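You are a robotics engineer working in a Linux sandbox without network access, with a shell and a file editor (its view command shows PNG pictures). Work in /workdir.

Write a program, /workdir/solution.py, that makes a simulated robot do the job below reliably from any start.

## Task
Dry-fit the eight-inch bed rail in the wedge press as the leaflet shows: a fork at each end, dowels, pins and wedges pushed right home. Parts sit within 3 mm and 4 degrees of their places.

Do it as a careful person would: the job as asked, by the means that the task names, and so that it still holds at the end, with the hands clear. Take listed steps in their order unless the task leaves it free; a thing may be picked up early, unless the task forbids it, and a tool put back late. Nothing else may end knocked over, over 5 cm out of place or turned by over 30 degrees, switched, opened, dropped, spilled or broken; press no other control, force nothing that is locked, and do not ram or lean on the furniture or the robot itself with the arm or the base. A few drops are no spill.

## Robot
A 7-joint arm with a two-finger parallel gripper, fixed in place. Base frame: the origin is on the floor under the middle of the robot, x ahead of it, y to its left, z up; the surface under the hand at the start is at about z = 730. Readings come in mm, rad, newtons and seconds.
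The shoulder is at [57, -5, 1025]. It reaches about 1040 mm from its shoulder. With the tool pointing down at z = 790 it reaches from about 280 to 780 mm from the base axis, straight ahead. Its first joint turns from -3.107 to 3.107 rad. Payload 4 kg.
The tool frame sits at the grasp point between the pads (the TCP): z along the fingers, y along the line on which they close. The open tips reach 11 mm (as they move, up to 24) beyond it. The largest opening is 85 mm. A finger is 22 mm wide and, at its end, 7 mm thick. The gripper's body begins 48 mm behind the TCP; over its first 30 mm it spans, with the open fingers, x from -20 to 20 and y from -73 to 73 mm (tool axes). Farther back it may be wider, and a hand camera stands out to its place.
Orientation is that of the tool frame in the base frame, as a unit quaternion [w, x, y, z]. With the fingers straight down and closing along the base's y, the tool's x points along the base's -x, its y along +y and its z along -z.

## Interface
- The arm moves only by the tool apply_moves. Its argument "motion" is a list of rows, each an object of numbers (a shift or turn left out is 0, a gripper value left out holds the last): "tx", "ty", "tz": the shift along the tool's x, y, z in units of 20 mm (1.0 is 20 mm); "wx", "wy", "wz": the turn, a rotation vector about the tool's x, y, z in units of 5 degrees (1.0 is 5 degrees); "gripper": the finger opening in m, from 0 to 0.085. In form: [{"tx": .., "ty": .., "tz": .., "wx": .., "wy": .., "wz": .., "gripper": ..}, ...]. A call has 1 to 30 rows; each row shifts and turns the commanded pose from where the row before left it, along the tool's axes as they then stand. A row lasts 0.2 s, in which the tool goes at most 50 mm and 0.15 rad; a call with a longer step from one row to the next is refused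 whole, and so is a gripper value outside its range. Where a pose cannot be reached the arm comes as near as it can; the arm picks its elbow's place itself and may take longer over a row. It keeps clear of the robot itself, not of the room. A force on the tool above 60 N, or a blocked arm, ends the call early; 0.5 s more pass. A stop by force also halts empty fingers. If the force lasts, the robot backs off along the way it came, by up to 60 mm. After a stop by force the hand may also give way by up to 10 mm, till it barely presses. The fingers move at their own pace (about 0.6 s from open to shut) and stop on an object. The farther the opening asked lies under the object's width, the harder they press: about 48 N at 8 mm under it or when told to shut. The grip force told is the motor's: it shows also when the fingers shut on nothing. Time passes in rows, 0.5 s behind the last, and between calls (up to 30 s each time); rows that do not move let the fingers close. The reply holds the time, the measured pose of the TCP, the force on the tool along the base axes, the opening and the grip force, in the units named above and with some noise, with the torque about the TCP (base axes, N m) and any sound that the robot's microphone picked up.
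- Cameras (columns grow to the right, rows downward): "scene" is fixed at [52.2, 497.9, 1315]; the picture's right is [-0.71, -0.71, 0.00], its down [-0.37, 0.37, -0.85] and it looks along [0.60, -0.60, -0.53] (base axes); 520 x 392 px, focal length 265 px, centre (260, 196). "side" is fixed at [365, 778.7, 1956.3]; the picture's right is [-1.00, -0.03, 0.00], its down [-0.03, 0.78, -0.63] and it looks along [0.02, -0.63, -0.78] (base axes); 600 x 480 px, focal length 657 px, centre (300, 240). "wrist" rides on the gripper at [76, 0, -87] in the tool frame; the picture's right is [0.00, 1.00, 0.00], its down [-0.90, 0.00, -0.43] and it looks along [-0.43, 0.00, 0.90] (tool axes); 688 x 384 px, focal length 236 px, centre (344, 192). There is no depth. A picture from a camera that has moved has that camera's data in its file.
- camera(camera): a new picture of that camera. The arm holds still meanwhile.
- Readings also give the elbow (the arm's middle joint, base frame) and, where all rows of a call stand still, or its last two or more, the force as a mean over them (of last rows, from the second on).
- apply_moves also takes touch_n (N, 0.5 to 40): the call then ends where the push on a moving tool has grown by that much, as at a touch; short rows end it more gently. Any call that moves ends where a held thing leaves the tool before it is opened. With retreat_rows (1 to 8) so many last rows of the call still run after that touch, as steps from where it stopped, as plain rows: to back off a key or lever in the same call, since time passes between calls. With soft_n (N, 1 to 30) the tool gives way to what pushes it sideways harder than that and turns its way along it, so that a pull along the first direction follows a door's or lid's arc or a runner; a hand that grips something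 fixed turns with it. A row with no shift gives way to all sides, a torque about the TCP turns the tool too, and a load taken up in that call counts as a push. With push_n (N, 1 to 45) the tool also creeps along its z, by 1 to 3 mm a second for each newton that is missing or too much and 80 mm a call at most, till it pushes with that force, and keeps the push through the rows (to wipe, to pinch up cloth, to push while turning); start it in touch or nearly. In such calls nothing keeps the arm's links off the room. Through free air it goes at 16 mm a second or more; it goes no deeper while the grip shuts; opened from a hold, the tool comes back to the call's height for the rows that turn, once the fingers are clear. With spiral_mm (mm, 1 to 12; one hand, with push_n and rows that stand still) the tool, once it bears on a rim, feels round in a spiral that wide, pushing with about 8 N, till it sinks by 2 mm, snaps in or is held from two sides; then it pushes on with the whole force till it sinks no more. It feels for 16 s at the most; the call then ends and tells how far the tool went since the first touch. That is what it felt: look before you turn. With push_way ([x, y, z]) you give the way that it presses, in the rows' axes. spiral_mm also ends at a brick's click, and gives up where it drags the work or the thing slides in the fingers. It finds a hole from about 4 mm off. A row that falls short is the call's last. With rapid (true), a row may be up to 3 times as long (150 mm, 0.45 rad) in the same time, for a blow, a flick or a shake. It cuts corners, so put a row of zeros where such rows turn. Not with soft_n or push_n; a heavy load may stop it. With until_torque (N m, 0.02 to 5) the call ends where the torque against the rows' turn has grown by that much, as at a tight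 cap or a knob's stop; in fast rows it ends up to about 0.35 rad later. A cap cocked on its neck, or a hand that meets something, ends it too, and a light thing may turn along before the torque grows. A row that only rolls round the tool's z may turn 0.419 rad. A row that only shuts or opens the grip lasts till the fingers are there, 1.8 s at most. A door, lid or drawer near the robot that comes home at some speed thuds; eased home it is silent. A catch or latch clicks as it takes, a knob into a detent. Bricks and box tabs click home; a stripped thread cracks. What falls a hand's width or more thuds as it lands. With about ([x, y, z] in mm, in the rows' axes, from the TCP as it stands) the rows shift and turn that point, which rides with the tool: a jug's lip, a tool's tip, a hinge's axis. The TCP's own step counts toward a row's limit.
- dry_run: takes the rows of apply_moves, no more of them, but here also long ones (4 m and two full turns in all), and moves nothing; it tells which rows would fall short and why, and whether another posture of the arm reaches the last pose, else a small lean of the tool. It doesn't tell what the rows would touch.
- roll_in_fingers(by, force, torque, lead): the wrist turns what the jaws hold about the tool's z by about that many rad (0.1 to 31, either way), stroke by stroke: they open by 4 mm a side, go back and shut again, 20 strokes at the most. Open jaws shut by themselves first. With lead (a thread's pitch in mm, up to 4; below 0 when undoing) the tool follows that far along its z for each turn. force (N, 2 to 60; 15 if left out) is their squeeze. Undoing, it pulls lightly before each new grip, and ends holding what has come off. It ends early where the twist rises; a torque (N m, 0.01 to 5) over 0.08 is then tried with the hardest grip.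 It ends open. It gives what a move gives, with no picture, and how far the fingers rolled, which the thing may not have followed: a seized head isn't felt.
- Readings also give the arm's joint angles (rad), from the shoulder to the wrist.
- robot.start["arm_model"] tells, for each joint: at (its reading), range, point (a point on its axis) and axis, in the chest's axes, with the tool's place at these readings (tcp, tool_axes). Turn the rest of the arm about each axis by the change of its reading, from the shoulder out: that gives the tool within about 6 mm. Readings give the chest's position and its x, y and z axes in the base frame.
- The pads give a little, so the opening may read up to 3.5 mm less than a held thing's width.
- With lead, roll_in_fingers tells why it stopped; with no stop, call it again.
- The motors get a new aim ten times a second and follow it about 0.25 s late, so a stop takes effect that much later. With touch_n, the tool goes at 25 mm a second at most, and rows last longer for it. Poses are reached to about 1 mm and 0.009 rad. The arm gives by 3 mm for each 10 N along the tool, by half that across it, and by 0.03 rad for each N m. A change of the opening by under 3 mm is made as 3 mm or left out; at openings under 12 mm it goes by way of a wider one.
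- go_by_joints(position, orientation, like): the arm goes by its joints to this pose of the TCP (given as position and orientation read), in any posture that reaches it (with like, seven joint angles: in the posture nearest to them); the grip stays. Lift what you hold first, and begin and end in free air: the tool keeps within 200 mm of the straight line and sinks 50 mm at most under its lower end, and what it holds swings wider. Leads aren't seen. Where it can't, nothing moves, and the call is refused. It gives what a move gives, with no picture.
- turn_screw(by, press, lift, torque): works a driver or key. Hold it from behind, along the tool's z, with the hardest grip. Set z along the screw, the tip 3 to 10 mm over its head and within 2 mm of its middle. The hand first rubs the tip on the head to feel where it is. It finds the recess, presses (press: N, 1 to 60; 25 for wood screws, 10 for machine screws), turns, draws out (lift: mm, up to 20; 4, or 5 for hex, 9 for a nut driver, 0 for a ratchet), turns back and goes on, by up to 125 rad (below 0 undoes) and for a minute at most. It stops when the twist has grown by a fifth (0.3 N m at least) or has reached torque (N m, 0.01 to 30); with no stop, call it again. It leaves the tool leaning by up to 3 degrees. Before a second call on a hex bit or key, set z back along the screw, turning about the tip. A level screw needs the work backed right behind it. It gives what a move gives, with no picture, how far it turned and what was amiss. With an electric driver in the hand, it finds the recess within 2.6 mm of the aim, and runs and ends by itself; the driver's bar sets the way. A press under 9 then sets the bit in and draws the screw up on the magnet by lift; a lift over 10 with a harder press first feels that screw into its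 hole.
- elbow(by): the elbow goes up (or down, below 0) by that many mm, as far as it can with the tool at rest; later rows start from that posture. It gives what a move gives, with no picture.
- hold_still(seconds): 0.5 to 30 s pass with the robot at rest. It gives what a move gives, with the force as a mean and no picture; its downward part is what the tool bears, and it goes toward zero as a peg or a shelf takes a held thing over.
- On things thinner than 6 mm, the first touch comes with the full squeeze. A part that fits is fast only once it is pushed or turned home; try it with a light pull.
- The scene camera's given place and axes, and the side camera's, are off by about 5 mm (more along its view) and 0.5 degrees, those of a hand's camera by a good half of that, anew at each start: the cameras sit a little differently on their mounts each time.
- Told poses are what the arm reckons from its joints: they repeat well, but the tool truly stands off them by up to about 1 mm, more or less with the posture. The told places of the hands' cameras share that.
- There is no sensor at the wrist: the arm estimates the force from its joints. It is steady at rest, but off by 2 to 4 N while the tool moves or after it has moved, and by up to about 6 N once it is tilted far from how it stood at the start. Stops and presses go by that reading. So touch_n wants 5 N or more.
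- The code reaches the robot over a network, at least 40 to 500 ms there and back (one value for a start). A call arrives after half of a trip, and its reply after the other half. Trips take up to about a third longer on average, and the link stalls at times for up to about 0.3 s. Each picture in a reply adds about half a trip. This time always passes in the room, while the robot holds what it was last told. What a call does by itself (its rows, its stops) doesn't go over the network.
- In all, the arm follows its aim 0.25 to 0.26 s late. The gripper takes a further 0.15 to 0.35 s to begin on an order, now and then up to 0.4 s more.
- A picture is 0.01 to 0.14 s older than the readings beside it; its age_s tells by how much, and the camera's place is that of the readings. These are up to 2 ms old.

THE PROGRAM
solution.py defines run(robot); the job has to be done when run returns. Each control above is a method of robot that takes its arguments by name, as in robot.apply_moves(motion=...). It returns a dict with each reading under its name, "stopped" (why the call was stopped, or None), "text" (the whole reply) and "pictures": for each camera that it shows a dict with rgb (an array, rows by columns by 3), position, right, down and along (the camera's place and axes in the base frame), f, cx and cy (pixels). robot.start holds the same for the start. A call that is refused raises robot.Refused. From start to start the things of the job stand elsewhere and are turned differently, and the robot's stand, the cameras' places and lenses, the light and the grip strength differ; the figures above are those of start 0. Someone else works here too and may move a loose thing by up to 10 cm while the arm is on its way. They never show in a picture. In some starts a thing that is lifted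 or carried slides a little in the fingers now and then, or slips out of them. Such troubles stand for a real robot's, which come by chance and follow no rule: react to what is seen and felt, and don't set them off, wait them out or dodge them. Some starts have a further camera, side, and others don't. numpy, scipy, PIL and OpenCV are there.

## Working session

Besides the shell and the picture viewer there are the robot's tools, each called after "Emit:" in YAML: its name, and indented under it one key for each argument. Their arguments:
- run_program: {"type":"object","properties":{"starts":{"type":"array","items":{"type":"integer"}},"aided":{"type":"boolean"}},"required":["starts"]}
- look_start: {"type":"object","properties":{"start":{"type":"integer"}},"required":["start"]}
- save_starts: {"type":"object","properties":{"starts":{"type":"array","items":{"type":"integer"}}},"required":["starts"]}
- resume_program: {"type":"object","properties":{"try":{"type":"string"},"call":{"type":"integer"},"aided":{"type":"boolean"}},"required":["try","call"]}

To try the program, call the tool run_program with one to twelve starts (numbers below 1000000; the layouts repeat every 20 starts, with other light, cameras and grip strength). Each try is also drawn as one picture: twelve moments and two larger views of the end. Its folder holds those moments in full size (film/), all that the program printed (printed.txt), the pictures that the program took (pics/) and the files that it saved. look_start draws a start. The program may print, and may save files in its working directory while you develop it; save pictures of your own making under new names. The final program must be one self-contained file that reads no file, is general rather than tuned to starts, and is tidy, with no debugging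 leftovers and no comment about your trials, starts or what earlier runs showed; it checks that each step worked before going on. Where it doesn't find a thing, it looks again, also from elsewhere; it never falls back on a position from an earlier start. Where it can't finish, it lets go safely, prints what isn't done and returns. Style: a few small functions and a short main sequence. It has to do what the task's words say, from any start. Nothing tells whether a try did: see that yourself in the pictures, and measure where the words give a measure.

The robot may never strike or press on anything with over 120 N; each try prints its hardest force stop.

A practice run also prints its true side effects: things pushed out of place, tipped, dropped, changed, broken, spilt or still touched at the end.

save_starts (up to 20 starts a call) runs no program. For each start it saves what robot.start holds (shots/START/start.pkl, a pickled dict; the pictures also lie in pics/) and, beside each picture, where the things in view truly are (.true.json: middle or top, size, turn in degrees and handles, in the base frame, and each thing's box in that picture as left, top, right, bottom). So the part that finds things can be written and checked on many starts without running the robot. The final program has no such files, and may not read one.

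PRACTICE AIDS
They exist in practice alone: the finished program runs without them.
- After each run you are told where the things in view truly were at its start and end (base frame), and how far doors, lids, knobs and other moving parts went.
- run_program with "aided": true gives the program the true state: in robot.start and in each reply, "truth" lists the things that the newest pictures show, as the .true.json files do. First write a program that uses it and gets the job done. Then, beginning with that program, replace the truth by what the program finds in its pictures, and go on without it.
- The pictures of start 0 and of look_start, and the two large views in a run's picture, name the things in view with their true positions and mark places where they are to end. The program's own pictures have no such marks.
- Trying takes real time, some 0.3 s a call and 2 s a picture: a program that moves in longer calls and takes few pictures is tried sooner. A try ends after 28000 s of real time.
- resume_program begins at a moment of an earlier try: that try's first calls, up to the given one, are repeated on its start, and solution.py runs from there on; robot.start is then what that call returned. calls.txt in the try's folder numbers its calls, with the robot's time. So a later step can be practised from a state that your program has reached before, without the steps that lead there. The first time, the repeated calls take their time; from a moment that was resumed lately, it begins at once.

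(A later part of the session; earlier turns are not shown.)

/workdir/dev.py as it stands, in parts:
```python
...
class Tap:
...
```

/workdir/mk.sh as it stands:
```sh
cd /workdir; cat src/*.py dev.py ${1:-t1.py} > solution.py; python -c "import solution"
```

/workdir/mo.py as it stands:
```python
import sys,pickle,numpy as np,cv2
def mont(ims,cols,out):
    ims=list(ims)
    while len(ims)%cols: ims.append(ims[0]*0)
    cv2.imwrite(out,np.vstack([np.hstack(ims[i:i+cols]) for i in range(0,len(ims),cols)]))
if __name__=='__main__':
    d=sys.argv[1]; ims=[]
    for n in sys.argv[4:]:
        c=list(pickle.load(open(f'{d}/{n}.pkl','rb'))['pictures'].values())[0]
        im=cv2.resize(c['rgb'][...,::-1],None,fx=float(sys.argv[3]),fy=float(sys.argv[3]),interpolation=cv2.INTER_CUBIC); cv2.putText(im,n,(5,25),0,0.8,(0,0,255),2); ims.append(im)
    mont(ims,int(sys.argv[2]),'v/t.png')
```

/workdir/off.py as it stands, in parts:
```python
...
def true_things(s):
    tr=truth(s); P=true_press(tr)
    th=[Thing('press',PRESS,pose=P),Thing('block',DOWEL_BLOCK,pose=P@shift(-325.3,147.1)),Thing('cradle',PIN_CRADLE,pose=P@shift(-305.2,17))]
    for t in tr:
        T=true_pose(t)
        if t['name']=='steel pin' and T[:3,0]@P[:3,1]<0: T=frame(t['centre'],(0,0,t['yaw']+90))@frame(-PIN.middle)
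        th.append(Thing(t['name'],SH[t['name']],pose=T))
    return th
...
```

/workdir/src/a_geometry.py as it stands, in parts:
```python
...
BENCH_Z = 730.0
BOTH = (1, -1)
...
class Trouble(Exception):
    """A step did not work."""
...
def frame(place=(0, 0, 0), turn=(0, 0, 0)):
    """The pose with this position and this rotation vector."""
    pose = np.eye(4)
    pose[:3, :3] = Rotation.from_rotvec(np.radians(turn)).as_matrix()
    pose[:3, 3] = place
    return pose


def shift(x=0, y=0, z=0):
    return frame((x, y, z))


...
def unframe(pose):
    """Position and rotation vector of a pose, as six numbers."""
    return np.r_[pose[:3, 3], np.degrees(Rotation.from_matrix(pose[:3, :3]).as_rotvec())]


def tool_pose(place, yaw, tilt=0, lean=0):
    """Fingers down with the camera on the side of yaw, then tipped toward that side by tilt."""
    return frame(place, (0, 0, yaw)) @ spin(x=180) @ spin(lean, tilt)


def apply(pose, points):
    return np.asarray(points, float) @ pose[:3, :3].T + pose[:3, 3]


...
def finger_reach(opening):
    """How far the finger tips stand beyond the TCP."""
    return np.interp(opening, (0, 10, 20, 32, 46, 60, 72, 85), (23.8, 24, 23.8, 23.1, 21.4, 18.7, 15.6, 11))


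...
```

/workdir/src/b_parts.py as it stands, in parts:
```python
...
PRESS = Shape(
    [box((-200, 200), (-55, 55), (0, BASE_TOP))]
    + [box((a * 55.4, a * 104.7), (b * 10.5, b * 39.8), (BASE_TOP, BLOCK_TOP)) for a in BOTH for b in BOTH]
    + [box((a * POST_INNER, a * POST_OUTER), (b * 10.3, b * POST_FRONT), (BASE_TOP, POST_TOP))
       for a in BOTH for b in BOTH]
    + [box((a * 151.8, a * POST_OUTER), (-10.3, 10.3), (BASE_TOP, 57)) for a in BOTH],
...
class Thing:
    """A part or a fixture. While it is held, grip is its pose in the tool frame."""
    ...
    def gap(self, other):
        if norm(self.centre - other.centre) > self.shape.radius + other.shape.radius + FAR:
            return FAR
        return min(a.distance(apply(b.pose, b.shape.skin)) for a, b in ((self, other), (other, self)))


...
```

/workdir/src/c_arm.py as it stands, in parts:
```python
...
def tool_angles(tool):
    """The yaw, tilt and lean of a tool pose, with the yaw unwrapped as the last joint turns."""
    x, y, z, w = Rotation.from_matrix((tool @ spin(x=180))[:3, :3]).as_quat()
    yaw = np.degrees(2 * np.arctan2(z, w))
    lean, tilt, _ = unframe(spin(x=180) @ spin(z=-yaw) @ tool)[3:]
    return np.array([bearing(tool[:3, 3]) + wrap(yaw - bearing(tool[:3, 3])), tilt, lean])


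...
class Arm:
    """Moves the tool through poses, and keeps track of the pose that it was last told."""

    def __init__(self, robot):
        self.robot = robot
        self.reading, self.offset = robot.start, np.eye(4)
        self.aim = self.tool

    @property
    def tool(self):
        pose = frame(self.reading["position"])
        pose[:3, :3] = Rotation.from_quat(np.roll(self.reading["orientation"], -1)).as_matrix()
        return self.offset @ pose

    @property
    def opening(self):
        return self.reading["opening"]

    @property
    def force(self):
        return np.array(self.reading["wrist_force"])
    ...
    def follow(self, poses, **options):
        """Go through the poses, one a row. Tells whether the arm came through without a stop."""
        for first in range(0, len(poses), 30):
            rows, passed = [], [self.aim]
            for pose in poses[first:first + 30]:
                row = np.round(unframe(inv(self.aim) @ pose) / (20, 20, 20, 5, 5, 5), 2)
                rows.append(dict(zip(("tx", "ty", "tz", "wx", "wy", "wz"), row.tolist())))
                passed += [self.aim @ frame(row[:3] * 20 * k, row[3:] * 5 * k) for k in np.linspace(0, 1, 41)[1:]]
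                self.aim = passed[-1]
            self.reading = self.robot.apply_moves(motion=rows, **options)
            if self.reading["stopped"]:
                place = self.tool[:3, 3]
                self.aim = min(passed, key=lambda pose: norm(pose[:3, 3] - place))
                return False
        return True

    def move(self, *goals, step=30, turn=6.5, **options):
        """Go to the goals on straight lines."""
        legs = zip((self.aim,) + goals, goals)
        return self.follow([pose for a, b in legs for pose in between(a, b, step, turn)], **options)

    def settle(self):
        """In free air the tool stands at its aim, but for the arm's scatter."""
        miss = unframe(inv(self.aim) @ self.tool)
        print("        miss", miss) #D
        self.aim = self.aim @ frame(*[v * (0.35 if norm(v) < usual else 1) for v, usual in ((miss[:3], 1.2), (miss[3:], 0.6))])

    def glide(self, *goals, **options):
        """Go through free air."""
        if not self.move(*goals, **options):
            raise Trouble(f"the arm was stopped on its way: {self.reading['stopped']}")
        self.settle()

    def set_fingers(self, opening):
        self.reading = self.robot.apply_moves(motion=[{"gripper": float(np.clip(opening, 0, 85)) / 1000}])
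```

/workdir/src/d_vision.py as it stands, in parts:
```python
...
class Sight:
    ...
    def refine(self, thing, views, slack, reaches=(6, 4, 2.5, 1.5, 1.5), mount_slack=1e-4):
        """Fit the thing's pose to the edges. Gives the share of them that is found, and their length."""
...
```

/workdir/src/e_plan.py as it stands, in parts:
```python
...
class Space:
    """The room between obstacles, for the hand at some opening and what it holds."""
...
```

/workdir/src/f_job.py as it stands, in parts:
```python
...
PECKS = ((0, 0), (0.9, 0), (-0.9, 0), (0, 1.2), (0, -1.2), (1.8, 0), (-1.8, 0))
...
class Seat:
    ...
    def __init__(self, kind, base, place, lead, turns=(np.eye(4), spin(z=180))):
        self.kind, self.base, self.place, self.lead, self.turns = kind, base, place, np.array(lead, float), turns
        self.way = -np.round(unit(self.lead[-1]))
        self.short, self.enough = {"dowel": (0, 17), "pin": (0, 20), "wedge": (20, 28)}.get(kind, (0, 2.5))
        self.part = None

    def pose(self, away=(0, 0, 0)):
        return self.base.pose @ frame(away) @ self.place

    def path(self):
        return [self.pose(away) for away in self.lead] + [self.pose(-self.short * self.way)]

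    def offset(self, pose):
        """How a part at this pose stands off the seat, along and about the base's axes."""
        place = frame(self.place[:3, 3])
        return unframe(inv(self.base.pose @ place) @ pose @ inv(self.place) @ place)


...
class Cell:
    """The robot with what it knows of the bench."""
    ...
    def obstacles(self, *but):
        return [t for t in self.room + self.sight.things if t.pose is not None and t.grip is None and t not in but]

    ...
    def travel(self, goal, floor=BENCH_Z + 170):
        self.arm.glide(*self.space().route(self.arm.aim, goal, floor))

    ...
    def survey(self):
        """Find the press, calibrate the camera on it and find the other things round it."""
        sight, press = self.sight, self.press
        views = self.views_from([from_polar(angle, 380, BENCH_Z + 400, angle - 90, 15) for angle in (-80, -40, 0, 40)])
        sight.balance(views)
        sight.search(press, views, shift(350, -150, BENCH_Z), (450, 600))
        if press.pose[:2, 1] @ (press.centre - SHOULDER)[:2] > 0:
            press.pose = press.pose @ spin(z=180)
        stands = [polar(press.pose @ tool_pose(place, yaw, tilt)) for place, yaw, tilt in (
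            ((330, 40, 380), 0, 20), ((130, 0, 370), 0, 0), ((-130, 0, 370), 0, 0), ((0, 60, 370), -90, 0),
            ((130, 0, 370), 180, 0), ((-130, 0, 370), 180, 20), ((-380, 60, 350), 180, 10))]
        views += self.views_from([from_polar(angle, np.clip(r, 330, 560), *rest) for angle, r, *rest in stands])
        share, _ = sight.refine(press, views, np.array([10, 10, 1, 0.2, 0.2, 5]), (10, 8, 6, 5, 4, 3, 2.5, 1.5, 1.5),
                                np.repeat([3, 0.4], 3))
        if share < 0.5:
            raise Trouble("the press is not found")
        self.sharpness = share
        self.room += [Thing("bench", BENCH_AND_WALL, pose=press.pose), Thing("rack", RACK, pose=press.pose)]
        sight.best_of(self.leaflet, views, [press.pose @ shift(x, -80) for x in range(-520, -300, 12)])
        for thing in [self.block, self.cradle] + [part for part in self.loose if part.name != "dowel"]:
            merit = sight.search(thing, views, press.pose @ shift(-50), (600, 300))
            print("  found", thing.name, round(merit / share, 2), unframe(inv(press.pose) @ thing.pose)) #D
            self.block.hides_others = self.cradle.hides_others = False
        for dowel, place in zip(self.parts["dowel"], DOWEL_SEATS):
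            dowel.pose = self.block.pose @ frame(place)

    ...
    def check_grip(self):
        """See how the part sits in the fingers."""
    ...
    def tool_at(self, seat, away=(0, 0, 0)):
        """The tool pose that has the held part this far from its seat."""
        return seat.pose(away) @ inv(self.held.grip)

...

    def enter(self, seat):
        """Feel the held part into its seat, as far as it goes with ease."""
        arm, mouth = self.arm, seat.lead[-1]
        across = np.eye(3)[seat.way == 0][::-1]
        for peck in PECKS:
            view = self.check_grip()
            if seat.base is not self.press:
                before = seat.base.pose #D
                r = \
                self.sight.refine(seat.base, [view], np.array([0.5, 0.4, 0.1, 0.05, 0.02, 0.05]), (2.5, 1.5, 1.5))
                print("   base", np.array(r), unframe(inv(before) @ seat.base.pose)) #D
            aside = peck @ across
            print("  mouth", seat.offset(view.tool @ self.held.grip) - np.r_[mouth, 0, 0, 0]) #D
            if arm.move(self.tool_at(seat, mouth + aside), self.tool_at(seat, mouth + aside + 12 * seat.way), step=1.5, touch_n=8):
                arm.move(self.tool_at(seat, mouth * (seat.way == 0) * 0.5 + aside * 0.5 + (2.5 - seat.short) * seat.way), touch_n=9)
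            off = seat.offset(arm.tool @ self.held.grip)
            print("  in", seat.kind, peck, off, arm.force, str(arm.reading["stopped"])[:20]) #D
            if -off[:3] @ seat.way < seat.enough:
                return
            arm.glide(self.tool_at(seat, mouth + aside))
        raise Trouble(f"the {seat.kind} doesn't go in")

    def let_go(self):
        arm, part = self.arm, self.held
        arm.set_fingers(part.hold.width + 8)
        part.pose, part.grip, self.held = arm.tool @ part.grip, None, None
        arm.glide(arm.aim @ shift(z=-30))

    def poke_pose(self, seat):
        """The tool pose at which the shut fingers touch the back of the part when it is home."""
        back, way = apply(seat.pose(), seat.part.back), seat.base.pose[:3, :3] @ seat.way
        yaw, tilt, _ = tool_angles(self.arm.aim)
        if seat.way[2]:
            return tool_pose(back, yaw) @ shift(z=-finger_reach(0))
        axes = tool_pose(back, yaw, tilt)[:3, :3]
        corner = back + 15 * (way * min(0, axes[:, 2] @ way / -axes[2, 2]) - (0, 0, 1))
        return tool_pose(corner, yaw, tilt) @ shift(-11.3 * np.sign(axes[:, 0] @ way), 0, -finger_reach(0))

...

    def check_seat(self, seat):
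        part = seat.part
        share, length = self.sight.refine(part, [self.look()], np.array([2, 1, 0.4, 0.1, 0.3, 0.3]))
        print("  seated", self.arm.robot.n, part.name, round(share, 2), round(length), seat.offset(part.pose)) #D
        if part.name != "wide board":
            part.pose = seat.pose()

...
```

```bash
cd /workdir; grep -E "^  (press|in |seated|TROUBLE)" runs/021*/printed.txt | sed 's/  */ /g' | cut -c1-170
```

```text
 in dowel (0, 0) [-0.43 -1.3 15.14 -0.29 -0.05 0.11] [-0.4 0.2 1.4] stopped in row 1: th
 press 3 aim [-0. 0.03 -9.74 0. -0. 0. ] at [ -0.28 1.02 -13.66 -0.27 -0.24 -0.05] F [ 0.21 1.2 -5.5 ] T [ 0.14 -0.04 -0.08]
 press 3 aim [ 0.05 0.32 -6.73 0.27 0.24 0.05] at [ -0.57 1.3 -13.16 -0.06 -0.15 0.1 ] F [-1.06 1.06 -9.6 ] T [ 0.06 0.17 -0.11]
 press 3 aim [-0.21 0.57 -3.73 0.33 0.39 -0.04] at [ -0.35 1.66 -12.46 -0.25 0.02 0.2 ] F [ -0.84 1.7 -12.3 ] T [ 0.04 0.18 -0.2 ]
 press 3 aim [-0.42 0.97 -0.73 0.58 0.38 -0.24] at [ -0.71 2.15 -12.06 0.07 0.15 -0.31] F [ -1.98 1.56 -16.4 ] T [ 0.11 0.3 -0.18]
 press 3 aim [-0.91 1.34 2.27 0.51 0.23 0.07] at [ -1.34 2.65 -11.16 -0.04 0.1 0.2 ] F [ -0.56 2.12 -11.7 ] T [-0.01 0.09 -0.09]
 press 3 aim [-1.05 1.85 5.27 0.55 0.13 -0.13] at [-0.77 3.78 -5.36 0.35 -0.23 -0.31] F [ -1.34 0.78 -15.5 ] T [-0.06 0.21 0.06]
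 press 3 aim [-1.38 2.02 8.27 0.2 0.36 0.17] at [-1.05 4.34 -5.26 -0.23 0.27 0.2 ] F [ 0.21 0.35 -19.6 ] T [-0.11 0.09 -0.05]
 press 3 aim [-1.32 2.08 11.27 0.44 0.09 -0.03] at [-0.91 4.34 -5.16 -0.48 -0.33 0.31] F [ 0.49 -0.92 -23.1 ] T [-0.19 0.15 -0.02]
 press 3 aim [-1.2 1.83 14.27 0.92 0.42 -0.33] at [-1.13 4.56 -5.06 -0.15 0.06 -0.16] F [ 0.99 -0.71 -26.1 ] T [-0.06 0.08 0. ]
 press 3 aim [-0.95 1.62 17.27 1.07 0.36 -0.17] at [-0.77 4.48 -4.86 0.2 -0.17 -0.16] F [ 0.21 -0.78 -28.4 ] T [-0.34 0.06 0.02]
 press 3 aim [-0.89 1.39 20.27 0.87 0.53 -0.02] at [-0.7 4.56 -4.66 -0.16 -0.2 -0.05] F [ 1.34 -1.63 -33. ] T [-0.25 -0.05 0.02]
 press 3 aim [-0.55 0.94 23.27 1.03 0.73 0.04] at [-0.84 4.56 -4.56 -0.25 0.02 0.1 ] F [ 1.76 -3.04 -37. ] T [-0.23 -0.09 0.07]
 press 3 aim [-0.11 0.14 26.27 1.28 0.71 -0.06] at [-0.98 4.41 -3.86 -0.46 -0.07 0.2 ] F [ 1.13 -0.85 -39.1 ] T [-0.06 -0.01 0.06]
 press 3 aim [ 0.18 -0.11 29.26 1.75 0.78 -0.26] at [ 0.08 4.48 0.94 0.62 0. -0.31] F [-0.63 1.49 -3.1 ] T [-0.01 0.22 0.18]
 seated 161 dowel 0.64 42 [-0. -0.19 -0. 0. 0. 0. ]
 in dowel (0, 0) [-0.04 -0.88 14.77 -0.05 0.15 -0.18] [-1.4 -0.6 1.5] stopped in row 1: th
 press 2 aim [ 0. -0.03 -9.66 -0. 0. -0. ] at [ -0.23 -0.56 -13.62 0.3 -0.13 -0.24] F [-1.27 0.71 -2.1 ] T [ 0.09 0.45 -0.07]
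 press 2 aim [-0.08 0.68 -6.67 -0.3 0.13 0.24] at [ -0.86 -0.35 -12.92 0.02 0.25 0.28] F [-1.34 -0.21 -6.5 ] T [ 0.01 0.37 -0.09]
 press 2 aim [ 0.45 0.94 -3.67 -0.31 -0.13 -0.04] at [ -0.44 -0.63 -12.42 0.1 0.04 -0.24] F [-0.15 -1.27 -8.7 ] T [-0.19 0.22 -0.15]
 press 2 aim [ 0.85 1.23 -0.67 -0.42 -0.17 0.19] at [ 0.69 -0.92 -11.62 -0.02 -0.26 0.23] F [ -0.07 -0.49 -12.2 ] T [-0.03 0.13 -0.2 ]
 press 2 aim [ 0.15 2.01 2.33 -0.4 0.09 -0.04] at [-0.08 0.43 -5.52 -0.11 -0.05 -0.24] F [ 1.2 -0.22 -9.5 ] T [ 0.06 -0.07 -0.04]
 press 2 aim [ 0.53 1.53 5.33 -0.29 0.13 0.2 ] at [-0.01 -0.49 -5.12 0.17 0.19 0.13] F [ 0.22 1.2 -11. ] T [ 0.23 0.05 -0.03]
 press 2 aim [ 0.6 2.32 8.33 -0.46 -0.06 0.07] at [ 0.41 -0.63 -5.12 0.34 -0.23 0.02] F [ -0.21 1.49 -14.9 ] T [ 0.31 -0.09 -0.01]
 press 2 aim [ 0.13 3.33 11.32 -0.8 0.17 0.05] at [ 0.13 0.22 -5.22 0.36 0.02 0.02] F [ 0.14 0.14 -19.2 ] T [ 0.16 -0.01 -0.03]
 press 2 aim [ 0.04 3.16 14.33 -1.16 0.15 0.03] at [-0.51 -0.84 -4.72 -0.18 0.42 0.02] F [ 1.06 0.92 -23.3 ] T [ 0.11 -0.21 0.02]
 press 2 aim [ 0.81 4.24 17.32 -0.98 -0.27 0.01] at [ 0.2 -0.42 -4.12 0.38 -0.34 0.02] F [ 1.06 -0.07 -25.5 ] T [-0.08 -0.25 0.06]
 press 2 aim [ 0.88 4.66 20.32 -1.37 0.07 -0.01] at [ 0.06 -0.42 -3.72 0.32 0.13 -0.13] F [ 0.14 -0.42 -28.8 ] T [-0.02 -0.13 -0.01]
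 press 2 aim [ 0.86 5. 23.32 -1.68 -0.07 0.12] at [-0.23 -0.56 -3.62 0.47 0.07 -0.13] F [ 0.14 0.57 -33.3 ] T [-0.06 -0.15 -0. ]
 press 2 aim [ 1.12 5.72 26.32 -2.15 -0.13 0.25] at [ 0.06 0.85 1.78 -0.3 0.12 0.02] F [ 0.57 -0. 1.5 ] T [-0.01 -0.11 0.03]
 seated 201 dowel 0.66 42 [-0.8 0.73 -0.02 -0. -0.01 -0. ]
 in dowel (0, 0) [-0.14 -0.85 11.2 -0.2 0.07 0.15] [-0.9 -1. -4.3] stopped in row 1: th
 press 1 aim [ 0. -0.03 -9.4 0. -0. -0. ] at [ 0.11 -0.49 -10.83 0.02 0.26 -0.03] F [ 2.33 0.06 -3.2 ] T [ 0.21 -0.1 0.04]
 press 1 aim [-0.1 0.44 -6.4 -0.02 -0.26 0.03] at [ 0.04 -0.42 -8.33 0.24 -0.27 -0.03] F [ 1.34 -0.64 -4.4 ] T [0.04 0.06 0.01]
 press 1 aim [-0.14 0.84 -3.4 -0.26 0.01 0.06] at [-0.1 -0.14 -6.23 0.17 0.2 -0.03] F [ 1.06 -0.08 -4.7 ] T [ 0.03 0.11 -0.03]
 press 1 aim [-0.03 0.97 -0.4 -0.43 -0.18 0.08] at [-0.31 0.07 -5.93 0.17 0.2 -0.03] F [ 1.06 0.07 -7.6 ] T [ 0.04 0.1 -0.03]
 press 1 aim [ 0.28 0.89 2.6 -0.6 -0.38 0.11] at [ 0.25 -0.92 -5.53 -0.32 -0.13 0.08] F [ -0.63 0.36 -11.1 ] T [-0.06 0.33 0.09]
 press 1 aim [ 0.03 1.8 5.59 -0.28 -0.25 0.03] at [ 0.25 -0.21 -5.03 0.47 0.07 0.08] F [ -0.21 -0.35 -14.2 ] T [-0.13 0.29 0.01]
 press 1 aim [-0.22 2. 8.59 -0.75 -0.32 -0.05] at [ 0.25 -0.64 -4.53 0.51 -0.04 0.08] F [ 0.36 0.35 -18. ] T [ 0.01 0.32 -0.03]
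 press 1 aim [-0.47 2.63 11.59 -1.27 -0.28 -0.13] at [-0.03 -0.92 -3.83 0. 0. 0.08] F [ 0.57 -0. -21.3 ] T [-0.03 0.35 0.03]
 press 1 aim [-0.43 3.55 14.59 -1.27 -0.29 -0.2 ] at [-0.31 0.07 1.67 -0.15 0.06 0.08] F [ 1.27 -0.15 -18.5 ] T [0.17 0.11 0.02]
 seated 237 dowel 0.95 50 [-0.73 0.08 -0.01 -0. -0.01 -0. ]
 in dowel (0, 0) [-0.4 -0.94 11.03 -0.04 0.23 -0.15] [-1.3 -0.8 -3.9] stopped in row 1: th
 press 0 aim [ 0. -0.03 -10.13 0. -0. 0. ] at [ 0.07 0.44 -9.98 -0.26 0.02 0.13] F [ 1.41 -0.71 -1.1 ] T [ 0.1 -0.13 -0.05]
 press 0 aim [ 0. -0.02 -7.13 0. -0. 0. ] at [ 0.07 -0.27 -9.78 -0. 0. 0.09] F [ 1.41 -0.14 -6.2 ] T [ 0.2 -0.11 -0.01]
 press 0 aim [ 0. -0.01 -4.13 0. -0. 0. ] at [-0.5 -0.27 -6.98 0.32 0.13 0.13] F [ 1.41 -0.29 -5.7 ] T [ 0.23 -0.17 -0.07]
 press 0 aim [ 0. -0. -1.13 0. -0. 0. ] at [-0.36 -0.83 -6.78 0.32 0.13 0.13] F [ 1.41 0.42 -8.1 ] T [ 0.21 -0.14 -0.07]
 press 0 aim [-0. 0.01 1.87 0. -0. 0. ] at [-0.36 -0.83 -6.68 0.53 0.22 0.13] F [ 1.13 1.98 -11.7 ] T [ 0.31 -0.04 -0.07]
 press 0 aim [-0. 0.02 4.87 0. -0. 0. ] at [-0.36 -1.11 -6.68 0.68 0.16 0.13] F [ 1.35 2.76 -16.1 ] T [ 0.24 -0.07 -0.07]
 press 0 aim [-0. 0.03 7.87 0. -0. 0. ] at [-0.07 -1.4 -6.58 0.79 0.2 -0.02] F [ 0.57 3.82 -20.2 ] T [ 0.23 -0.1 -0.08]
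 press 0 aim [-0. 0.04 10.87 0. -0. 0. ] at [ 0.42 -1.33 -6.28 1. 0.29 0.13] F [ 1. 3.25 -23.8 ] T [ 0.24 -0.1 -0.07]
 press 0 aim [-0.01 0.05 13.87 0. -0. 0. ] at [ 0.42 -1.61 -6.18 1.06 0.44 0.09] F [ 1.42 5.09 -28.3 ] T [ 0.2 -0.06 -0.08]
 press 0 aim [-0.01 0.06 16.87 0. -0. 0. ] at [ 0.49 -1.96 -5.88 1.21 0.38 -0.02] F [ 0.57 5.37 -32.3 ] T [ 0.18 -0.11 -0.09]
 press 0 aim [-0.01 0.07 19.87 0. -0. 0. ] at [ 0.42 -2.32 -3.98 1.27 0.53 0.24] F [ -0.28 4.38 -32.7 ] T [ 0.11 0.17 -0.02]
 press 0 aim [-0.01 0.08 22.87 0. -0. 0. ] at [ 0.42 -2.46 -3.88 1.46 0.36 0.09] F [ -1.05 5.45 -37.2 ] T [ 0.09 0.16 -0.05]
 press 0 aim [-0.01 0.09 25.87 0. -0. 0. ] at [ 0.56 -2.6 -3.78 1.63 0.55 0.09] F [ -1.33 7.14 -41.5 ] T [ 0.04 0.14 -0.04]
 press 0 aim [-0.01 0.09 28.87 0. -0. 0. ] at [ 0.7 -2.6 -3.68 1.63 0.55 0.09] F [ -1.47 8.13 -44.4 ] T [ 0.03 0.13 -0.07]
 press 0 aim [-0.01 0.1 31.87 0. -0. 0. ] at [ 0.77 -2.67 -3.58 1.84 0.64 -0.02] F [ -1.82 9.62 -48.2 ] T [ 0.02 0.11 -0.07]
 press 0 aim [-0.02 0.11 34.87 0. -0. 0. ] at [ 0.77 -2.67 -3.48 1.78 0.49 0.09] F [ -2.24 11.32 -52.9 ] T [-0.04 0.09 -0.05]
 seated 279 dowel 0.61 49 [-2.54 0.43 -0.06 -0. -0.02 0. ]
```

```bash
cd /workdir; python - <<'E'
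p='src/c_arm.py'; s=open(p).read()
s=s.replace('''                self.aim = min(passed, key=lambda pose: norm(pose[:3, 3] - place))
''','''                self.aim = min(passed, key=lambda pose: norm(pose[:3, 3] - place))
                if norm(self.aim[:3, 3] - place) > 3:
                    self.aim = self.tool
''')
s=s.replace('''    def set_fingers''','''    def shove(self, home, way, enough, limit):
        """Push toward home in small steps, and steer against the arm's sideways give. Gives the distance left.

        The push ends at the limit's force, or where less than enough is left and it meets a firm stop."""
        rest, left = self.force, (home - self.tool)[:3, 3] @ way
        for _ in range(30):
            aim = frame((3 - left) * way) @ home @ inv(self.tool) @ self.aim
            moved, before = self.move(aim, step=5), left
            force, left = (rest - self.force) @ way, (home - self.tool)[:3, 3] @ way
            print(f"  press {left:.1f}/{force:.0f}", moved, unframe(inv(home) @ self.tool), home[:3, :3].T @ (self.force - rest)) #D
            if not moved or force > limit or left < -4 or (left < enough and before - left < 1 and force > limit / 3):
                break
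        return left

    def set_fingers''')
open(p,'w').write(s)

p='src/f_job.py'; s=open(p).read()
s=s.replace('''        share, _ = sight.refine(press, views, np.array([10, 10, 1, 0.2, 0.2, 5])''','''        press.pose[2, 3] = BENCH_Z
        share, _ = sight.refine(press, views, np.array([10, 10, 0.03, 0.2, 0.2, 5])''')
s=s.replace('"dowel": (0, 17)','"dowel": (0, 10)')
a=s.index("    def enter"); b=s.index("    def let_go")
s=s[:a]+'''    def enter(self, seat):
        """Feel the held part into its seat, as far as it goes with ease."""
        arm, mouth = self.arm, seat.lead[-1]
        across, depth = np.eye(3)[seat.way == 0][::-1], -mouth @ seat.way - 6
        for peck in PECKS:
            view = self.check_grip()
            if seat.base is not self.press:
                self.sight.refine(seat.base, [view], np.array([0.5, 0.4, 0.1, 0.05, 0.02, 0.05]), (2.5, 1.5, 1.5))
            aside = peck @ across
            print("  mouth", seat.offset(view.tool @ self.held.grip) - np.r_[mouth, 0, 0, 0]) #D
            goal = self.tool_at(seat, mouth * (seat.way == 0) * 0.5 + aside * 0.5)
            if arm.move(self.tool_at(seat, mouth + aside), self.tool_at(seat, mouth + aside + 12 * seat.way), step=1.5, touch_n=8):
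                arm.move(frame((2.5 - seat.short) * seat.direction) @ goal, touch_n=9)
            left = (goal - arm.tool)[:3, 3] @ seat.direction
            print("  in", seat.kind, peck, seat.offset(arm.tool @ self.held.grip), arm.force, str(arm.reading["stopped"])[:20]) #D
            if seat.enough <= left < depth - 4:
                left = seat.short + arm.shove(frame(-seat.short * seat.direction) @ goal, seat.direction, seat.enough - seat.short, 24)
                arm.aim = arm.aim
                arm.move(frame(-left * seat.direction) @ goal)
            if left < seat.enough:
                return
            arm.glide(self.tool_at(seat, mouth + aside))
        raise Trouble(f"the {seat.kind} doesn't go in")

'''.replace("                arm.aim = arm.aim\n","")+s[b:]
a=s.index("    def poke_pose"); b=s.index("    def check_seat")
s=s[:a]+'''    def plan_poke(self, seat):
        """The best tool pose at which the shut fingers touch the back of the part when it is home."""
        back, way = apply(seat.pose(), seat.part.back), seat.direction
        along = way if seat.way[2] == 0 else self.press.pose[:3, 0]
        space, pokes = Space(self.obstacles(seat.part), 0), []
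        for side, tilt in itertools.product(BOTH, (0, 5, -5, 10, -10, 20, -20, 25, -25)):
            yaw, slope = np.degrees(np.arctan2(side * along[1], side * along[0])), np.tan(np.radians(side * tilt))
            if seat.way[2]:
                poke = tool_pose(back, yaw, tilt) @ shift(z=-finger_reach(0) - 3 * abs(slope))
            else:
                poke = tool_pose(back + 15 * (way * min(0, slope) - (0, 0, 1)), yaw, tilt) @ shift(-11.3 * side, 0, -finger_reach(0))
            cost = space.cost([poke, frame(-(seat.enough + 6) * way) @ poke])
            pokes.append((cost + abs(tilt) / 2 + abs(tool_angles(poke) - tool_angles(self.arm.aim))[0] / 60, poke))
        print("  poke", min(p[0] for p in pokes), tool_angles(inv(self.press.pose) @ min(pokes, key=lambda choice: choice[0])[1])) #D
        return min(pokes, key=lambda choice: choice[0])[1]

    def press_home(self, seat):
        """Push the part home with the shut fingers."""
        arm, part, way = self.arm, seat.part, seat.direction
        poke, left = self.plan_poke(seat), -seat.offset(part.pose)[:3] @ seat.way
        arm.set_fingers(0)
        self.travel(frame(-(left + 7) * way) @ poke, 0)
        for _ in range(4):
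            arm.move(frame(-(min(left, 6) + 1 if seat.short else left + 1) * way) @ poke, step=5)
            left = arm.shove(poke, way, 2.5, 50 if seat.way[2] else 24)
            arm.move(frame(-(max(left, 0) + 8) * way) @ poke)
            arm.settle()
            if left < 2.5:
                break
        arm.glide(shift(z=30) @ arm.aim)
        part.pose = frame(-max(left, 0) * way) @ seat.pose()

'''+s[b:]
s=s.replace('''    def path(self):''','''    @property
    def direction(self):
        return self.base.pose[:3, :3] @ self.way

    def path(self):''')
open(p,'w').write(s)
E
sh mk.sh; cat > o18.py <<'E'
from sh import *
from off import true_things
for s in (0,17,8,14):
    c=Cell(Tap(R)); th=true_things(s); P=c.press.pose=th[0].pose; c.leaflet.pose=P@shift(-410,-80); c.arm.aim=P@tool_pose((0,0,300),0)
    for seat in c.seats:
        seat.part=next(p for p in c.parts[seat.kind] if p.pose is None); seat.part.pose=seat.pose()
        if seat.kind in('dowel','pin','wedge'):
            print(s,seat.kind,end=''); k=c.plan_poke(seat)
            if seat.kind!='dowel':
                pts=apply(inv(seat.pose())@k,[(x,0,z) for x in(-11.3,11.3) for z in np.arange(-10,23.81,0.2)]); pts=pts[pts[:,2]<=seat.part.back[2]]; print('     ',pts[:,0].min().round(2),pts[:,2].min().round(1))
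E
python o18.py | cut -c1-90
```

```text
0 dowel  poke 11.134665845762834 [-360.  -20.   -0.]
0 dowel  poke 10.835118583908766 [ 0. 20. -0.]
0 dowel  poke 1.0862899946202498 [-360.    0.   -0.]
0 dowel  poke 3.9095718686522862 [-180.    0.   -0.]
0 dowel  poke 1.0236175639655447 [ 0.  0. -0.]
0 dowel  poke 0.9578027565265831 [ 0.  0. -0.]
0 pin  poke 1.6749592337291457 [-90.   0.  -0.]
      23.2 -4.3
0 pin  poke 1.8484459173415497 [270.   0.  -0.]
      23.2 -4.3
0 wedge  poke 14.2614901975234 [ 0.  0. -0.]
      25.0 5.0
0 wedge  poke 14.829243265780924 [ 0.  0. -0.]
      25.0 5.0
17 dowel  poke 11.150762913977983 [  0. -20.  -0.]
17 dowel  poke 10.945808704731416 [ 0. 20. -0.]
17 dowel  poke 1.1176448105551509 [ 0.  0. -0.]
17 dowel  poke 3.8153653005394683 [-180.    0.   -0.]
17 dowel  poke 1.0752445558678156 [ 0.  0. -0.]
17 dowel  poke 1.0307697385871053 [ 0.  0. -0.]
17 pin  poke 1.5174517344621887 [-90.  -0.  -0.]
      23.2 -4.3
17 pin  poke 1.8294374240952715 [270.  -0.  -0.]
      23.2 -4.3
17 wedge  poke 14.408781802471616 [ 0.  0. -0.]
      25.0 5.0
17 wedge  poke 21.907747534174593 [  0. -20.  -0.]
      25.06 5.0
8 dowel  poke 11.140900556909207 [  0. -20.  -0.]
8 dowel  poke 10.904196569429786 [ 0. 20. -0.]
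8 dowel  poke 1.1026569747094748 [ 0.  0. -0.]
8 dowel  poke 3.851297564139934 [-180.    0.   -0.]
8 dowel  poke 1.0535260917565505 [ 0.  0. -0.]
8 dowel  poke 1.001974058163644 [ 0.  0. -0.]
8 pin  poke 1.574579886568019 [-90.   0.  -0.]
      23.2 -4.3
8 pin  poke 1.830971142504373 [270.   0.  -0.]
      23.2 -4.3
8 wedge  poke 14.353558586694398 [ 0.  0. -0.]
      25.0 5.0
8 wedge  poke 14.813072632751695 [-360.    0.   -0.]
      25.0 5.0
14 dowel  poke 11.095379443540999 [  0. -20.  -0.]
14 dowel  poke 10.749059135247501 [ 0. 20. -0.]
14 dowel  poke 1.0372617165868705 [ 0.  0. -0.]
14 dowel  poke 3.990401943046902 [-180.    0.   -0.]
14 dowel  poke 0.9626619809847927 [ 0.  0. -0.]
14 dowel  poke 0.885879530072211 [ 0.  0. -0.]
14 pin  poke 1.7837784781456398 [-90.   0.  -0.]
      23.2 -4.3
14 pin  poke 1.8278968145405945 [270.   0.  -0.]
      23.2 -4.3
14 wedge  poke 14.171418845412271 [ 0.  0. -0.]
      25.0 5.0
14 wedge  poke 14.813564096443244 [ 0.  0. -0.]
      25.0 5.0
```

```bash
cd /workdir; sed -i 's/(0, 5, -5, 10, -10, 20, -20, 25, -25)):/range(-25, 26, 5)):/; s|cost + abs(tilt) / 2 + abs(tool_angles(poke)|cost + abs(tilt) + abs(tool_angles(poke)|' src/f_job.py; sh mk.sh; python o18.py | cut -c1-90 | head -4; python - <<'E'
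from sh import *
P=Thing('p',PRESS,pose=frame((450,0,730),(0,0,90)))
for yaw in (0,180):
  print(yaw,[(t,round(float(Space([P],0).gap(P.pose@tool_pose((120,0,173),yaw,t)@shift(z=-23.8))),1)) for t in range(-25,26,5)])
E
```

```text
0 dowel  poke 16.137202448136392 [-360.  -15.   -0.]
0 dowel  poke 18.96786153232524 [-180.  -15.   -0.]
0 dowel  poke 1.0862899946202498 [-360.    0.   -0.]
0 dowel  poke 3.9095718686522862 [-180.    0.   -0.]
0 [(-25, -22.4), (-20, -19.1), (-15, -15.5), (-10, -12.5), (-5, -7.8), (0, -2.7), (5, -1.8), (10, -0.5), (15, 3.7), (20, 8.2), (25, 12.0)]
180 [(-25, 21.8), (-20, 18.1), (-15, 10.9), (-10, 3.0), (-5, -6.3), (0, -7.7), (5, -7.8), (10, -12.5), (15, -15.5), (20, -19.1), (25, -22.4)]
```

Emit:
run_program:
  starts: [37,34,21,26]
  aided: true

```text
start 37: the program ran to its end; ended at 854 s after 516 calls; force stops 1, the hardest at 60 N; side effects: none; picture: runs/022_start37/film.png
truly, at the start (base frame, mm): wide cherry board middle [595.0, -247.0, 805.0], turned -45.0 degrees; narrow cherry board middle [544.0, -298.0, 773.0], turned -45.0 degrees; shouldered batten middle [242.0, -391.0, 741.0], turned -131.0 degrees; walnut fork middle [-8.0, -782.0, 782.0], turned -126.0 degrees; steel pin middle [143.0, -699.0, 755.0], turned -135.0 degrees; red wedge middle [372.0, -366.0, 740.0], turned 46.0 degrees; walnut fork middle [97.0, -808.0, 782.0], turned -125.0 degrees; steel pin middle [105.0, -736.0, 755.0], turned -135.0 degrees; red wedge middle [236.0, -494.0, 740.0], turned -138.0 degrees; fluted dowel middle [37.0, -597.0, 756.0], turned -135.0 degrees; fluted dowel middle [6.0, -628.0, 756.0], turned -135.0 degrees; fluted dowel middle [-25.0, -659.0, 756.0], turned -135.0 degrees; fluted dowel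 middle [68.0, -628.0, 756.0], turned -135.0 degrees; fluted dowel middle [37.0, -659.0, 756.0], turned -135.0 degrees; fluted dowel middle [6.0, -690.0, 756.0], turned -135.0 degrees
truly, at the end (base frame, mm): wide cherry board middle [355.0, -518.0, 815.0], turned -135.0 degrees; narrow cherry board middle [355.0, -518.0, 916.0], turned -135.0 degrees; shouldered batten middle [355.0, -518.0, 976.0], turned -135.0 degrees; walnut fork middle [445.0, -427.0, 913.0], turned 45.0 degrees; steel pin middle [472.0, -391.0, 1003.0], turned -135.0 degrees; red wedge middle [237.0, -637.0, 997.0], turned -135.0 degrees; walnut fork middle [265.0, -608.0, 913.0], turned -134.0 degrees; steel pin middle [228.0, -635.0, 1003.0], turned -142.0 degrees; red wedge middle [474.0, -398.0, 997.0], turned 45.0 degrees; fluted dowel middle [270.0, -602.0, 881.0], turned -15.0 degrees; fluted dowel middle [304.0, -569.0, 881.0], turned -15.0 degrees; fluted dowel middle [338.0, -535.0, 881.0], turned -165.0 degrees; fluted dowel middle [440.0, -433.0, 881.0], turned 164.0 degrees; fluted dowel middle [406.0, -467.0, 881.0], turned -165.0 degrees; fluted dowel middle [372.0, -501.0, 881.0], turned -165.0 degrees; rail leaflet middle [173.0, -943.0, 863.0], turned -135.0 degrees
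edge 0.61 378 [-0.27  0.28 -0.21  0.    0.   -0.01] free 0.8 [-0.47  0.25 -0.19  0.    2.39 -0.  ] 31.9
  SLID
        miss [-0.43  0.79  0.57  0.01  0.08  0.19]
        reg [ 0.22  0.33  0.07  0.   -0.    0.01]
   true held 501 wedge [-0.13 -0.94 -1.53] tilt 2
   grip 501 wedge 0.69 376 [ 0.01  0.03  0.03 -0.   -0.    0.  ] free 0.64 [-0.7  -0.02  1.26  0.   -0.24 -0.  ] 31.9
  mouth [ 0.56  0.18 -0.49 -0.15  0.03 -0.18]
  in wedge (0, 0) [-17.81  -0.25  -0.01   0.19   0.03  -0.06] [-0.9  1.5 -6.1] None
        miss [ 0.13  0.26 -0.34 -0.01  0.22  0.02]
  poke 29.14732710174569 [-180.     14.99   -0.01]
        miss [-0.17  0.08  1.11 -0.04 -0.48  0.02]
  press 4.3/0 True [ 4.23 -0.41  0.99  0.32  0.18  0.02] [-0.09 -0.35  2.25]
  press 1.0/2 True [ 0.86 -0.05  0.71 -0.17 -0.15 -0.04] [ 1.89 -1.06 -0.22]
  press 0.7/4 True [ 0.6   1.01  0.33 -0.12  0.25  0.22] [ 4.24 -1.35  0.83]
  press 0.5/8 True [ 0.49  1.01  0.19  0.06  0.19 -0.01] [ 7.63 -1.49  1.84]
  press 0.4/11 True [0.38 1.15 0.06 0.07 0.45 0.1 ] [10.98 -1.85  2.73]
        miss [-0.3  -0.1   0.07  0.17 -0.27 -0.22]
        miss [ 0.4  -0.29 -0.59  0.18 -0.01 -0.18]
        reg [-0.    0.2  -0.01 -0.   -0.    0.  ]
  seated 516 wedge 0.0 0 [-0.38 -0.    0.    0.   -0.   -0.  ]
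== 15 call 516 t=854.1 cpu=52
....................................................................................................
....................................................................................................
....................................................................................................
....................................................................................................
....................................................................................................
....................................................................................................
....................................................................................................
....................................................................................................
....................................................................................................
....................................................................................................
....................................................................................................
....................................................................................................

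start 34: the program ran to its end; ended at 927 s after 535 calls; force stops 0; side effects: none; picture: runs/022_start34/film.png
truly, at the start (base frame, mm): wide cherry board middle [395.0, 346.0, 805.0], turned 0.0 degrees; narrow cherry board middle [395.0, 274.0, 773.0], turned 0.0 degrees; shouldered batten middle [255.0, -39.0, 741.0], turned -90.0 degrees; walnut fork middle [355.0, -417.0, 782.0], turned -69.0 degrees; steel pin middle [395.0, -294.0, 755.0], turned -90.0 degrees; red wedge middle [315.0, 76.0, 740.0], turned 80.0 degrees; walnut fork middle [444.0, -406.0, 782.0], turned -78.0 degrees; steel pin middle [395.0, -347.0, 755.0], turned -90.0 degrees; red wedge middle [314.0, -55.0, 740.0], turned 81.0 degrees; fluted dowel middle [248.0, -296.0, 756.0], turned -90.0 degrees; fluted dowel middle [248.0, -340.0, 756.0], turned -90.0 degrees; fluted dowel middle [248.0, -384.0, 756.0], turned -90.0 degrees; fluted dowel middle [292.0, -296.0, 756.0], turned -90.0 degrees; fluted dowel middle [292.0, -340.0, 756.0], turned -90.0 degrees; fluted dowel middle [292.0, -384.0, 756.0], turned -90.0 degrees
truly, at the end (base frame, mm): wide cherry board middle [417.0, -15.0, 815.0], turned -90.0 degrees; narrow cherry board middle [417.0, -15.0, 916.0], turned -90.0 degrees; shouldered batten middle [416.0, -14.0, 976.0], turned -90.0 degrees; walnut fork middle [417.0, 113.0, 913.0], turned 90.0 degrees; steel pin middle [410.0, 158.0, 1003.0], turned -90.0 degrees; red wedge middle [418.0, -183.0, 997.0], turned -90.0 degrees; walnut fork middle [417.0, -146.0, 913.0], turned -91.0 degrees; steel pin middle [411.0, -188.0, 1003.0], turned -90.0 degrees; red wedge middle [418.0, 153.0, 997.0], turned 90.0 degrees; fluted dowel middle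 [417.0, -135.0, 881.0], turned 59.0 degrees; fluted dowel middle [417.0, -87.0, 881.0], turned 90.0 degrees; fluted dowel middle [417.0, 9.0, 881.0], turned -120.0 degrees; fluted dowel middle [417.0, 105.0, 881.0], turned -150.0 degrees; fluted dowel middle [417.0, 57.0, 881.0], turned -119.0 degrees; fluted dowel middle [417.0, -39.0, 881.0], turned -120.0 degrees; rail leaflet middle [591.0, -435.0, 863.0], turned -91.0 degrees
 0
   grip 518 wedge 0.62 421 [-0.13  0.15 -0.04  0.    0.   -0.  ] free 0.69 [-0.89  0.09  0.71  0.    0.15 -0.01] 32.0
        miss [-1.12 -0.07  0.5  -0.07  0.05  0.07]
        reg [ 0.24  0.36  0.05 -0.    0.    0.01]
   true held 520 wedge [ 0.06 -0.86  0.04] tilt 0
   grip 520 wedge 0.66 420 [-0.05 -0.02  0.04  0.    0.01  0.  ] free 0.67 [-0.49 -0.05  0.42  0.    0.28  0.  ] 32.0
  mouth [ 0.77  0.67 -0.22  0.13  0.23 -0.09]
  in wedge (0, 0) [-17.85  -0.07   1.27   0.13   0.13  -0.1 ] [-0.2 -1.6 -0.4] None
        miss [ 0.63 -0.02 -1.15  0.04  0.11  0.1 ]
  poke 14.097552076839051 [180.    -0.07   0.04]
        miss [-0.48  0.55  0.39 -0.11  0.25  0.11]
  press 3.3/-0 True [ 3.29 -1.25  0.62 -0.    0.16  0.09] [-0.1  0.7 -0.3]
  press 1.1/0 True [ 1.09  0.76 -0.58 -0.    0.16  0.09] [0.1 0.6 0.4]
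  press -0.1/3 True [-0.11  0.16 -0.28  0.24 -0.08  0.25] [ 2.8  1.4 -0.9]
  press -0.3/6 True [-0.31 -0.04 -0.38 -0.17  0.16 -0.07] [ 6.1   0.99 -0.8 ]
  press -0.4/12 True [-0.41  0.06 -0.48 -0.08  0.57  0.09] [12.   -1.62  0.4 ]
        miss [ 0.39 -0.07 -0.12  0.09 -0.22 -0.09]
        miss [ 0.1   0.54 -0.08  0.14  0.1  -0.06]
        reg [0.3  0.37 0.02 0.   0.   0.01]
  seated 535 wedge 1.0 7 [-1.41 -0.   -0.06 -0.    0.04  0.  ]
== 15 call 535 t=926.9 cpu=56
....................................................................................................
....................................................................................................
....................................................................................................
....................................................................................................
....................................................................................................
....................................................................................................
....................................................................................................
....................................................................................................
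....................................................................................................
....................................................................................................
....................................................................................................
....................................................................................................

start 21: the program ran to its end; ended at 615 s after 393 calls; force stops 2, the hardest at 60 N; side effects: none; picture: runs/022_start21/film.png
truly, at the start (base frame, mm): wide cherry board middle [595.0, -35.0, 805.0], turned -45.0 degrees; narrow cherry board middle [550.0, -210.0, 765.0], turned -94.0 degrees; shouldered batten middle [288.0, -117.0, 741.0], turned 54.0 degrees; walnut fork middle [40.0, -556.0, 782.0], turned -158.0 degrees; steel pin middle [143.0, -487.0, 755.0], turned -135.0 degrees; red wedge middle [347.0, -179.0, 740.0], turned 53.0 degrees; walnut fork middle [108.0, -610.0, 782.0], turned -133.0 degrees; steel pin middle [105.0, -524.0, 755.0], turned -135.0 degrees; red wedge middle [266.0, -278.0, 740.0], turned 47.0 degrees; fluted dowel middle [37.0, -385.0, 756.0], turned -135.0 degrees; fluted dowel middle [6.0, -416.0, 756.0], turned -135.0 degrees; fluted dowel middle [-25.0, -447.0, 756.0], turned -135.0 degrees; fluted dowel middle [68.0, -416.0, 756.0], turned -135.0 degrees; fluted dowel middle [37.0, -447.0, 756.0], turned -135.0 degrees; fluted dowel middle [6.0, -478.0, 756.0], turned -135.0 degrees
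truly, at the end (base frame, mm): wide cherry board middle [355.0, -305.0, 815.0], turned -135.0 degrees; narrow cherry board middle [355.0, -306.0, 916.0], turned 45.0 degrees; shouldered batten middle [288.0, -117.0, 741.0], turned 54.0 degrees; walnut fork middle [40.0, -556.0, 782.0], turned -158.0 degrees; steel pin middle [143.0, -487.0, 755.0], turned -135.0 degrees; red wedge middle [347.0, -179.0, 740.0], turned 53.0 degrees; walnut fork middle [108.0, -610.0, 782.0], turned -133.0 degrees; steel pin middle [105.0, -524.0, 755.0], turned -135.0 degrees; red wedge middle [266.0, -278.0, 740.0], turned 47.0 degrees; fluted dowel middle [270.0, -390.0, 881.0], turned 15.0 degrees; fluted dowel middle [304.0, -356.0, 881.0], turned -15.0 degrees; fluted dowel middle [338.0, -322.0, 881.0], turned -164.0 degrees; fluted dowel middle [440.0, -221.0, 881.0], turned -136.0 degrees; fluted dowel middle [406.0, -255.0, 881.0], turned -165.0 degrees; fluted dowel middle [372.0, -288.0, 881.0], turned 15.0 degrees
]
  TROUBLE lost 377 fork
        miss [   0.68   -0.62 -107.5    -1.41   15.47    0.  ]
        miss [ 219.28  -65.18 -108.54  -17.55    7.56  125.48]
        reg [ 0.21  0.19  0.13 -0.01 -0.01 -0.01]
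   TRUE off 381 fork [ 67.61 -55.55   0.42] -133.0 0 [730.0, 834.0]
        miss [  -5.47 -287.57 -108.77   -5.91   14.63   35.91]
        reg [ 0.09  0.35  0.11 -0.01 -0.01 -0.01]
   TRUE off 383 fork [ 67.61 -55.55   0.42] -133.0 0 [730.0, 834.0]
        miss [-325.54   35.69 -108.51    6.49   15.32  -53.01]
        reg [ 0.13  0.25  0.12 -0.01 -0.01 -0.01]
   TRUE off 385 fork [ 67.61 -55.55   0.42] -133.0 0 [730.0, 834.0]
  find fork 0.9 [-390.18  -41.04   -0.81   -0.      0.      1.88]
  hold fork 1.3 [-133.04   -0.07   -0.08] 60
        miss [-287.17   57.5  -277.59    6.24   15.37  -50.63]
        reg [ 0.19  0.3   0.11 -0.01 -0.01 -0.01]
   sees 388 fork 1.08 226 [-0.07  0.09 -0.01 -0.   -0.   -0.06]
        miss [-286.09   57.02 -328.87    6.26   15.35  -50.88]
        reg [ 0.19  0.25  0.13 -0.01 -0.01 -0.01]
   sees 390 fork 1.09 224 [-0.06 -0.04 -0.    0.   -0.   -0.19]
  shut 60.8 0.0 [ 0.9 -1.7  0.1]
        miss [-293.79   67.68 -369.1     6.59   15.77  -50.82]
  TROUBLE lost 393 fork
GAVE UP there is no clear way for the arm
== x call 393 t=615.3 cpu=53
....................................................................................................
....................................................................................................
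....................................................................................................
....................................................................................................
....................................................................................................
....................................................................................................
....................................................................................................
....................................................................................................
....................................................................................................
....................................................................................................
....................................................................................................
....................................................................................................

start 26: the program ran to its end; ended at 345 s after 209 calls; force stops 1, the hardest at 60 N; side effects: none; picture: runs/022_start26/film.png
truly, at the start (base frame, mm): wide cherry board middle [495.0, 396.0, 805.0], turned 0.0 degrees; narrow cherry board middle [495.0, 324.0, 773.0], turned 0.0 degrees; shouldered batten middle [319.0, 33.0, 741.0], turned -91.0 degrees; walnut fork middle [365.0, -391.0, 782.0], turned -94.0 degrees; steel pin middle [495.0, -244.0, 755.0], turned -90.0 degrees; red wedge middle [410.0, 22.0, 740.0], turned 91.0 degrees; walnut fork middle [485.0, -386.0, 782.0], turned -72.0 degrees; steel pin middle [495.0, -297.0, 755.0], turned -90.0 degrees; red wedge middle [403.0, -131.0, 740.0], turned -125.0 degrees; fluted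 dowel middle [348.0, -246.0, 756.0], turned -90.0 degrees; fluted dowel middle [348.0, -290.0, 756.0], turned -90.0 degrees; fluted dowel middle [348.0, -334.0, 756.0], turned -90.0 degrees; fluted dowel middle [392.0, -246.0, 756.0], turned -90.0 degrees; fluted dowel middle [392.0, -290.0, 756.0], turned -90.0 degrees; fluted dowel middle [392.0, -334.0, 756.0], turned -90.0 degrees
truly, at the end (base frame, mm): wide cherry board middle [517.0, 35.0, 815.0], turned 90.0 degrees; narrow cherry board middle [495.0, 324.0, 773.0], turned 0.0 degrees; shouldered batten middle [319.0, 33.0, 741.0], turned -91.0 degrees; walnut fork middle [365.0, -391.0, 782.0], turned -94.0 degrees; steel pin middle [495.0, -244.0, 755.0], turned -90.0 degrees; red wedge middle [410.0, 22.0, 740.0], turned 91.0 degrees; walnut fork middle [485.0, -386.0, 782.0], turned -72.0 degrees; steel pin middle [495.0, -297.0, 755.0], turned -90.0 degrees; red wedge middle [403.0, -131.0, 740.0], turned -125.0 degrees; fluted dowel middle [517.0, -85.0, 881.0], turned 30.0 degrees; fluted dowel middle [517.0, -37.0, 881.0], turned 32.0 degrees; fluted dowel middle [341.0, -318.0, 753.0], turned -150.0 degrees; fluted dowel middle [517.0, 155.0, 881.0], turned -59.0 degrees; fluted dowel middle [517.0, 107.0, 881.0], turned -78.0 degrees; fluted dowel middle [392.0, -334.0, 756.0], turned -90.0 degrees; rail leaflet middle [692.0, -372.0, 863.0], turned -92.0 degrees
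-0.1   0.23  0.03  0.    0.    0.  ]
   sees 193 dowel 1.06 38 [ 0.61 -0.16 -0.   -0.   -0.    0.06]
        miss [-0.26  0.46 -0.31 -0.03 -0.    0.02]
        reg [-0.13  0.36  0.05 -0.    0.    0.  ]
   sees 195 dowel 0.87 60 [ 0.01 -0.33  0.   -0.   -0.    0.98]
  shut 9.6 62.4 [3.2 0.7 1.2]
        reg [-0.52  0.32 -0.07 -0.01 -0.    0.01]
        miss [ 0.47  0.45 -0.7  -0.18 -0.04 -0.17]
        miss [-0.72 -1.11 -0.65 -0.12 -0.03 -0.11]
        reg [-0.47  0.28 -0.27 -0.    0.    0.01]
   true held 201 dowel [-0.33 -1.25  1.45] tilt 1
   grip 201 dowel 0.58 112 [-0.06  0.39 -0.03 -0.   -0.    0.  ] free 0.57 [-0.68  0.37  0.65 -0.   -0.22 -0.  ] 9.6
  TROUBLE 202 the arm was stopped on its way: stopped in row 6: the held thing left the tool; the commanded pose is now the measured one 0.0
        miss [ 0.2   0.61  0.11  0.04  0.12 -0.07]
        miss [-0.06 -0.16 -0.03 -0.2   0.03  0.28]
        reg [-0.82  0.02  0.05  0.    0.   -0.  ]
        miss [-0.14  0.26  0.39  0.18  0.31 -0.29]
        reg [-0.59  0.03  0.11 -0.   -0.01 -0.  ]
        miss [ 0.43  0.13  0.31 -0.22  0.19  0.23]
        reg [ 0.05  0.1   0.08 -0.   -0.    0.  ]
  find dowel 0.33 [-275.51  180.57    3.94    0.      0.   -119.93]
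GAVE UP the dowel is not found
== x call 209 t=345.3 cpu=39
....................................................................................................
....................................................................................................
....................................................................................................
....................................................................................................
....................................................................................................
....................................................................................................
....................................................................................................
....................................................................................................
....................................................................................................
....................................................................................................
....................................................................................................
....................................................................................................
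```

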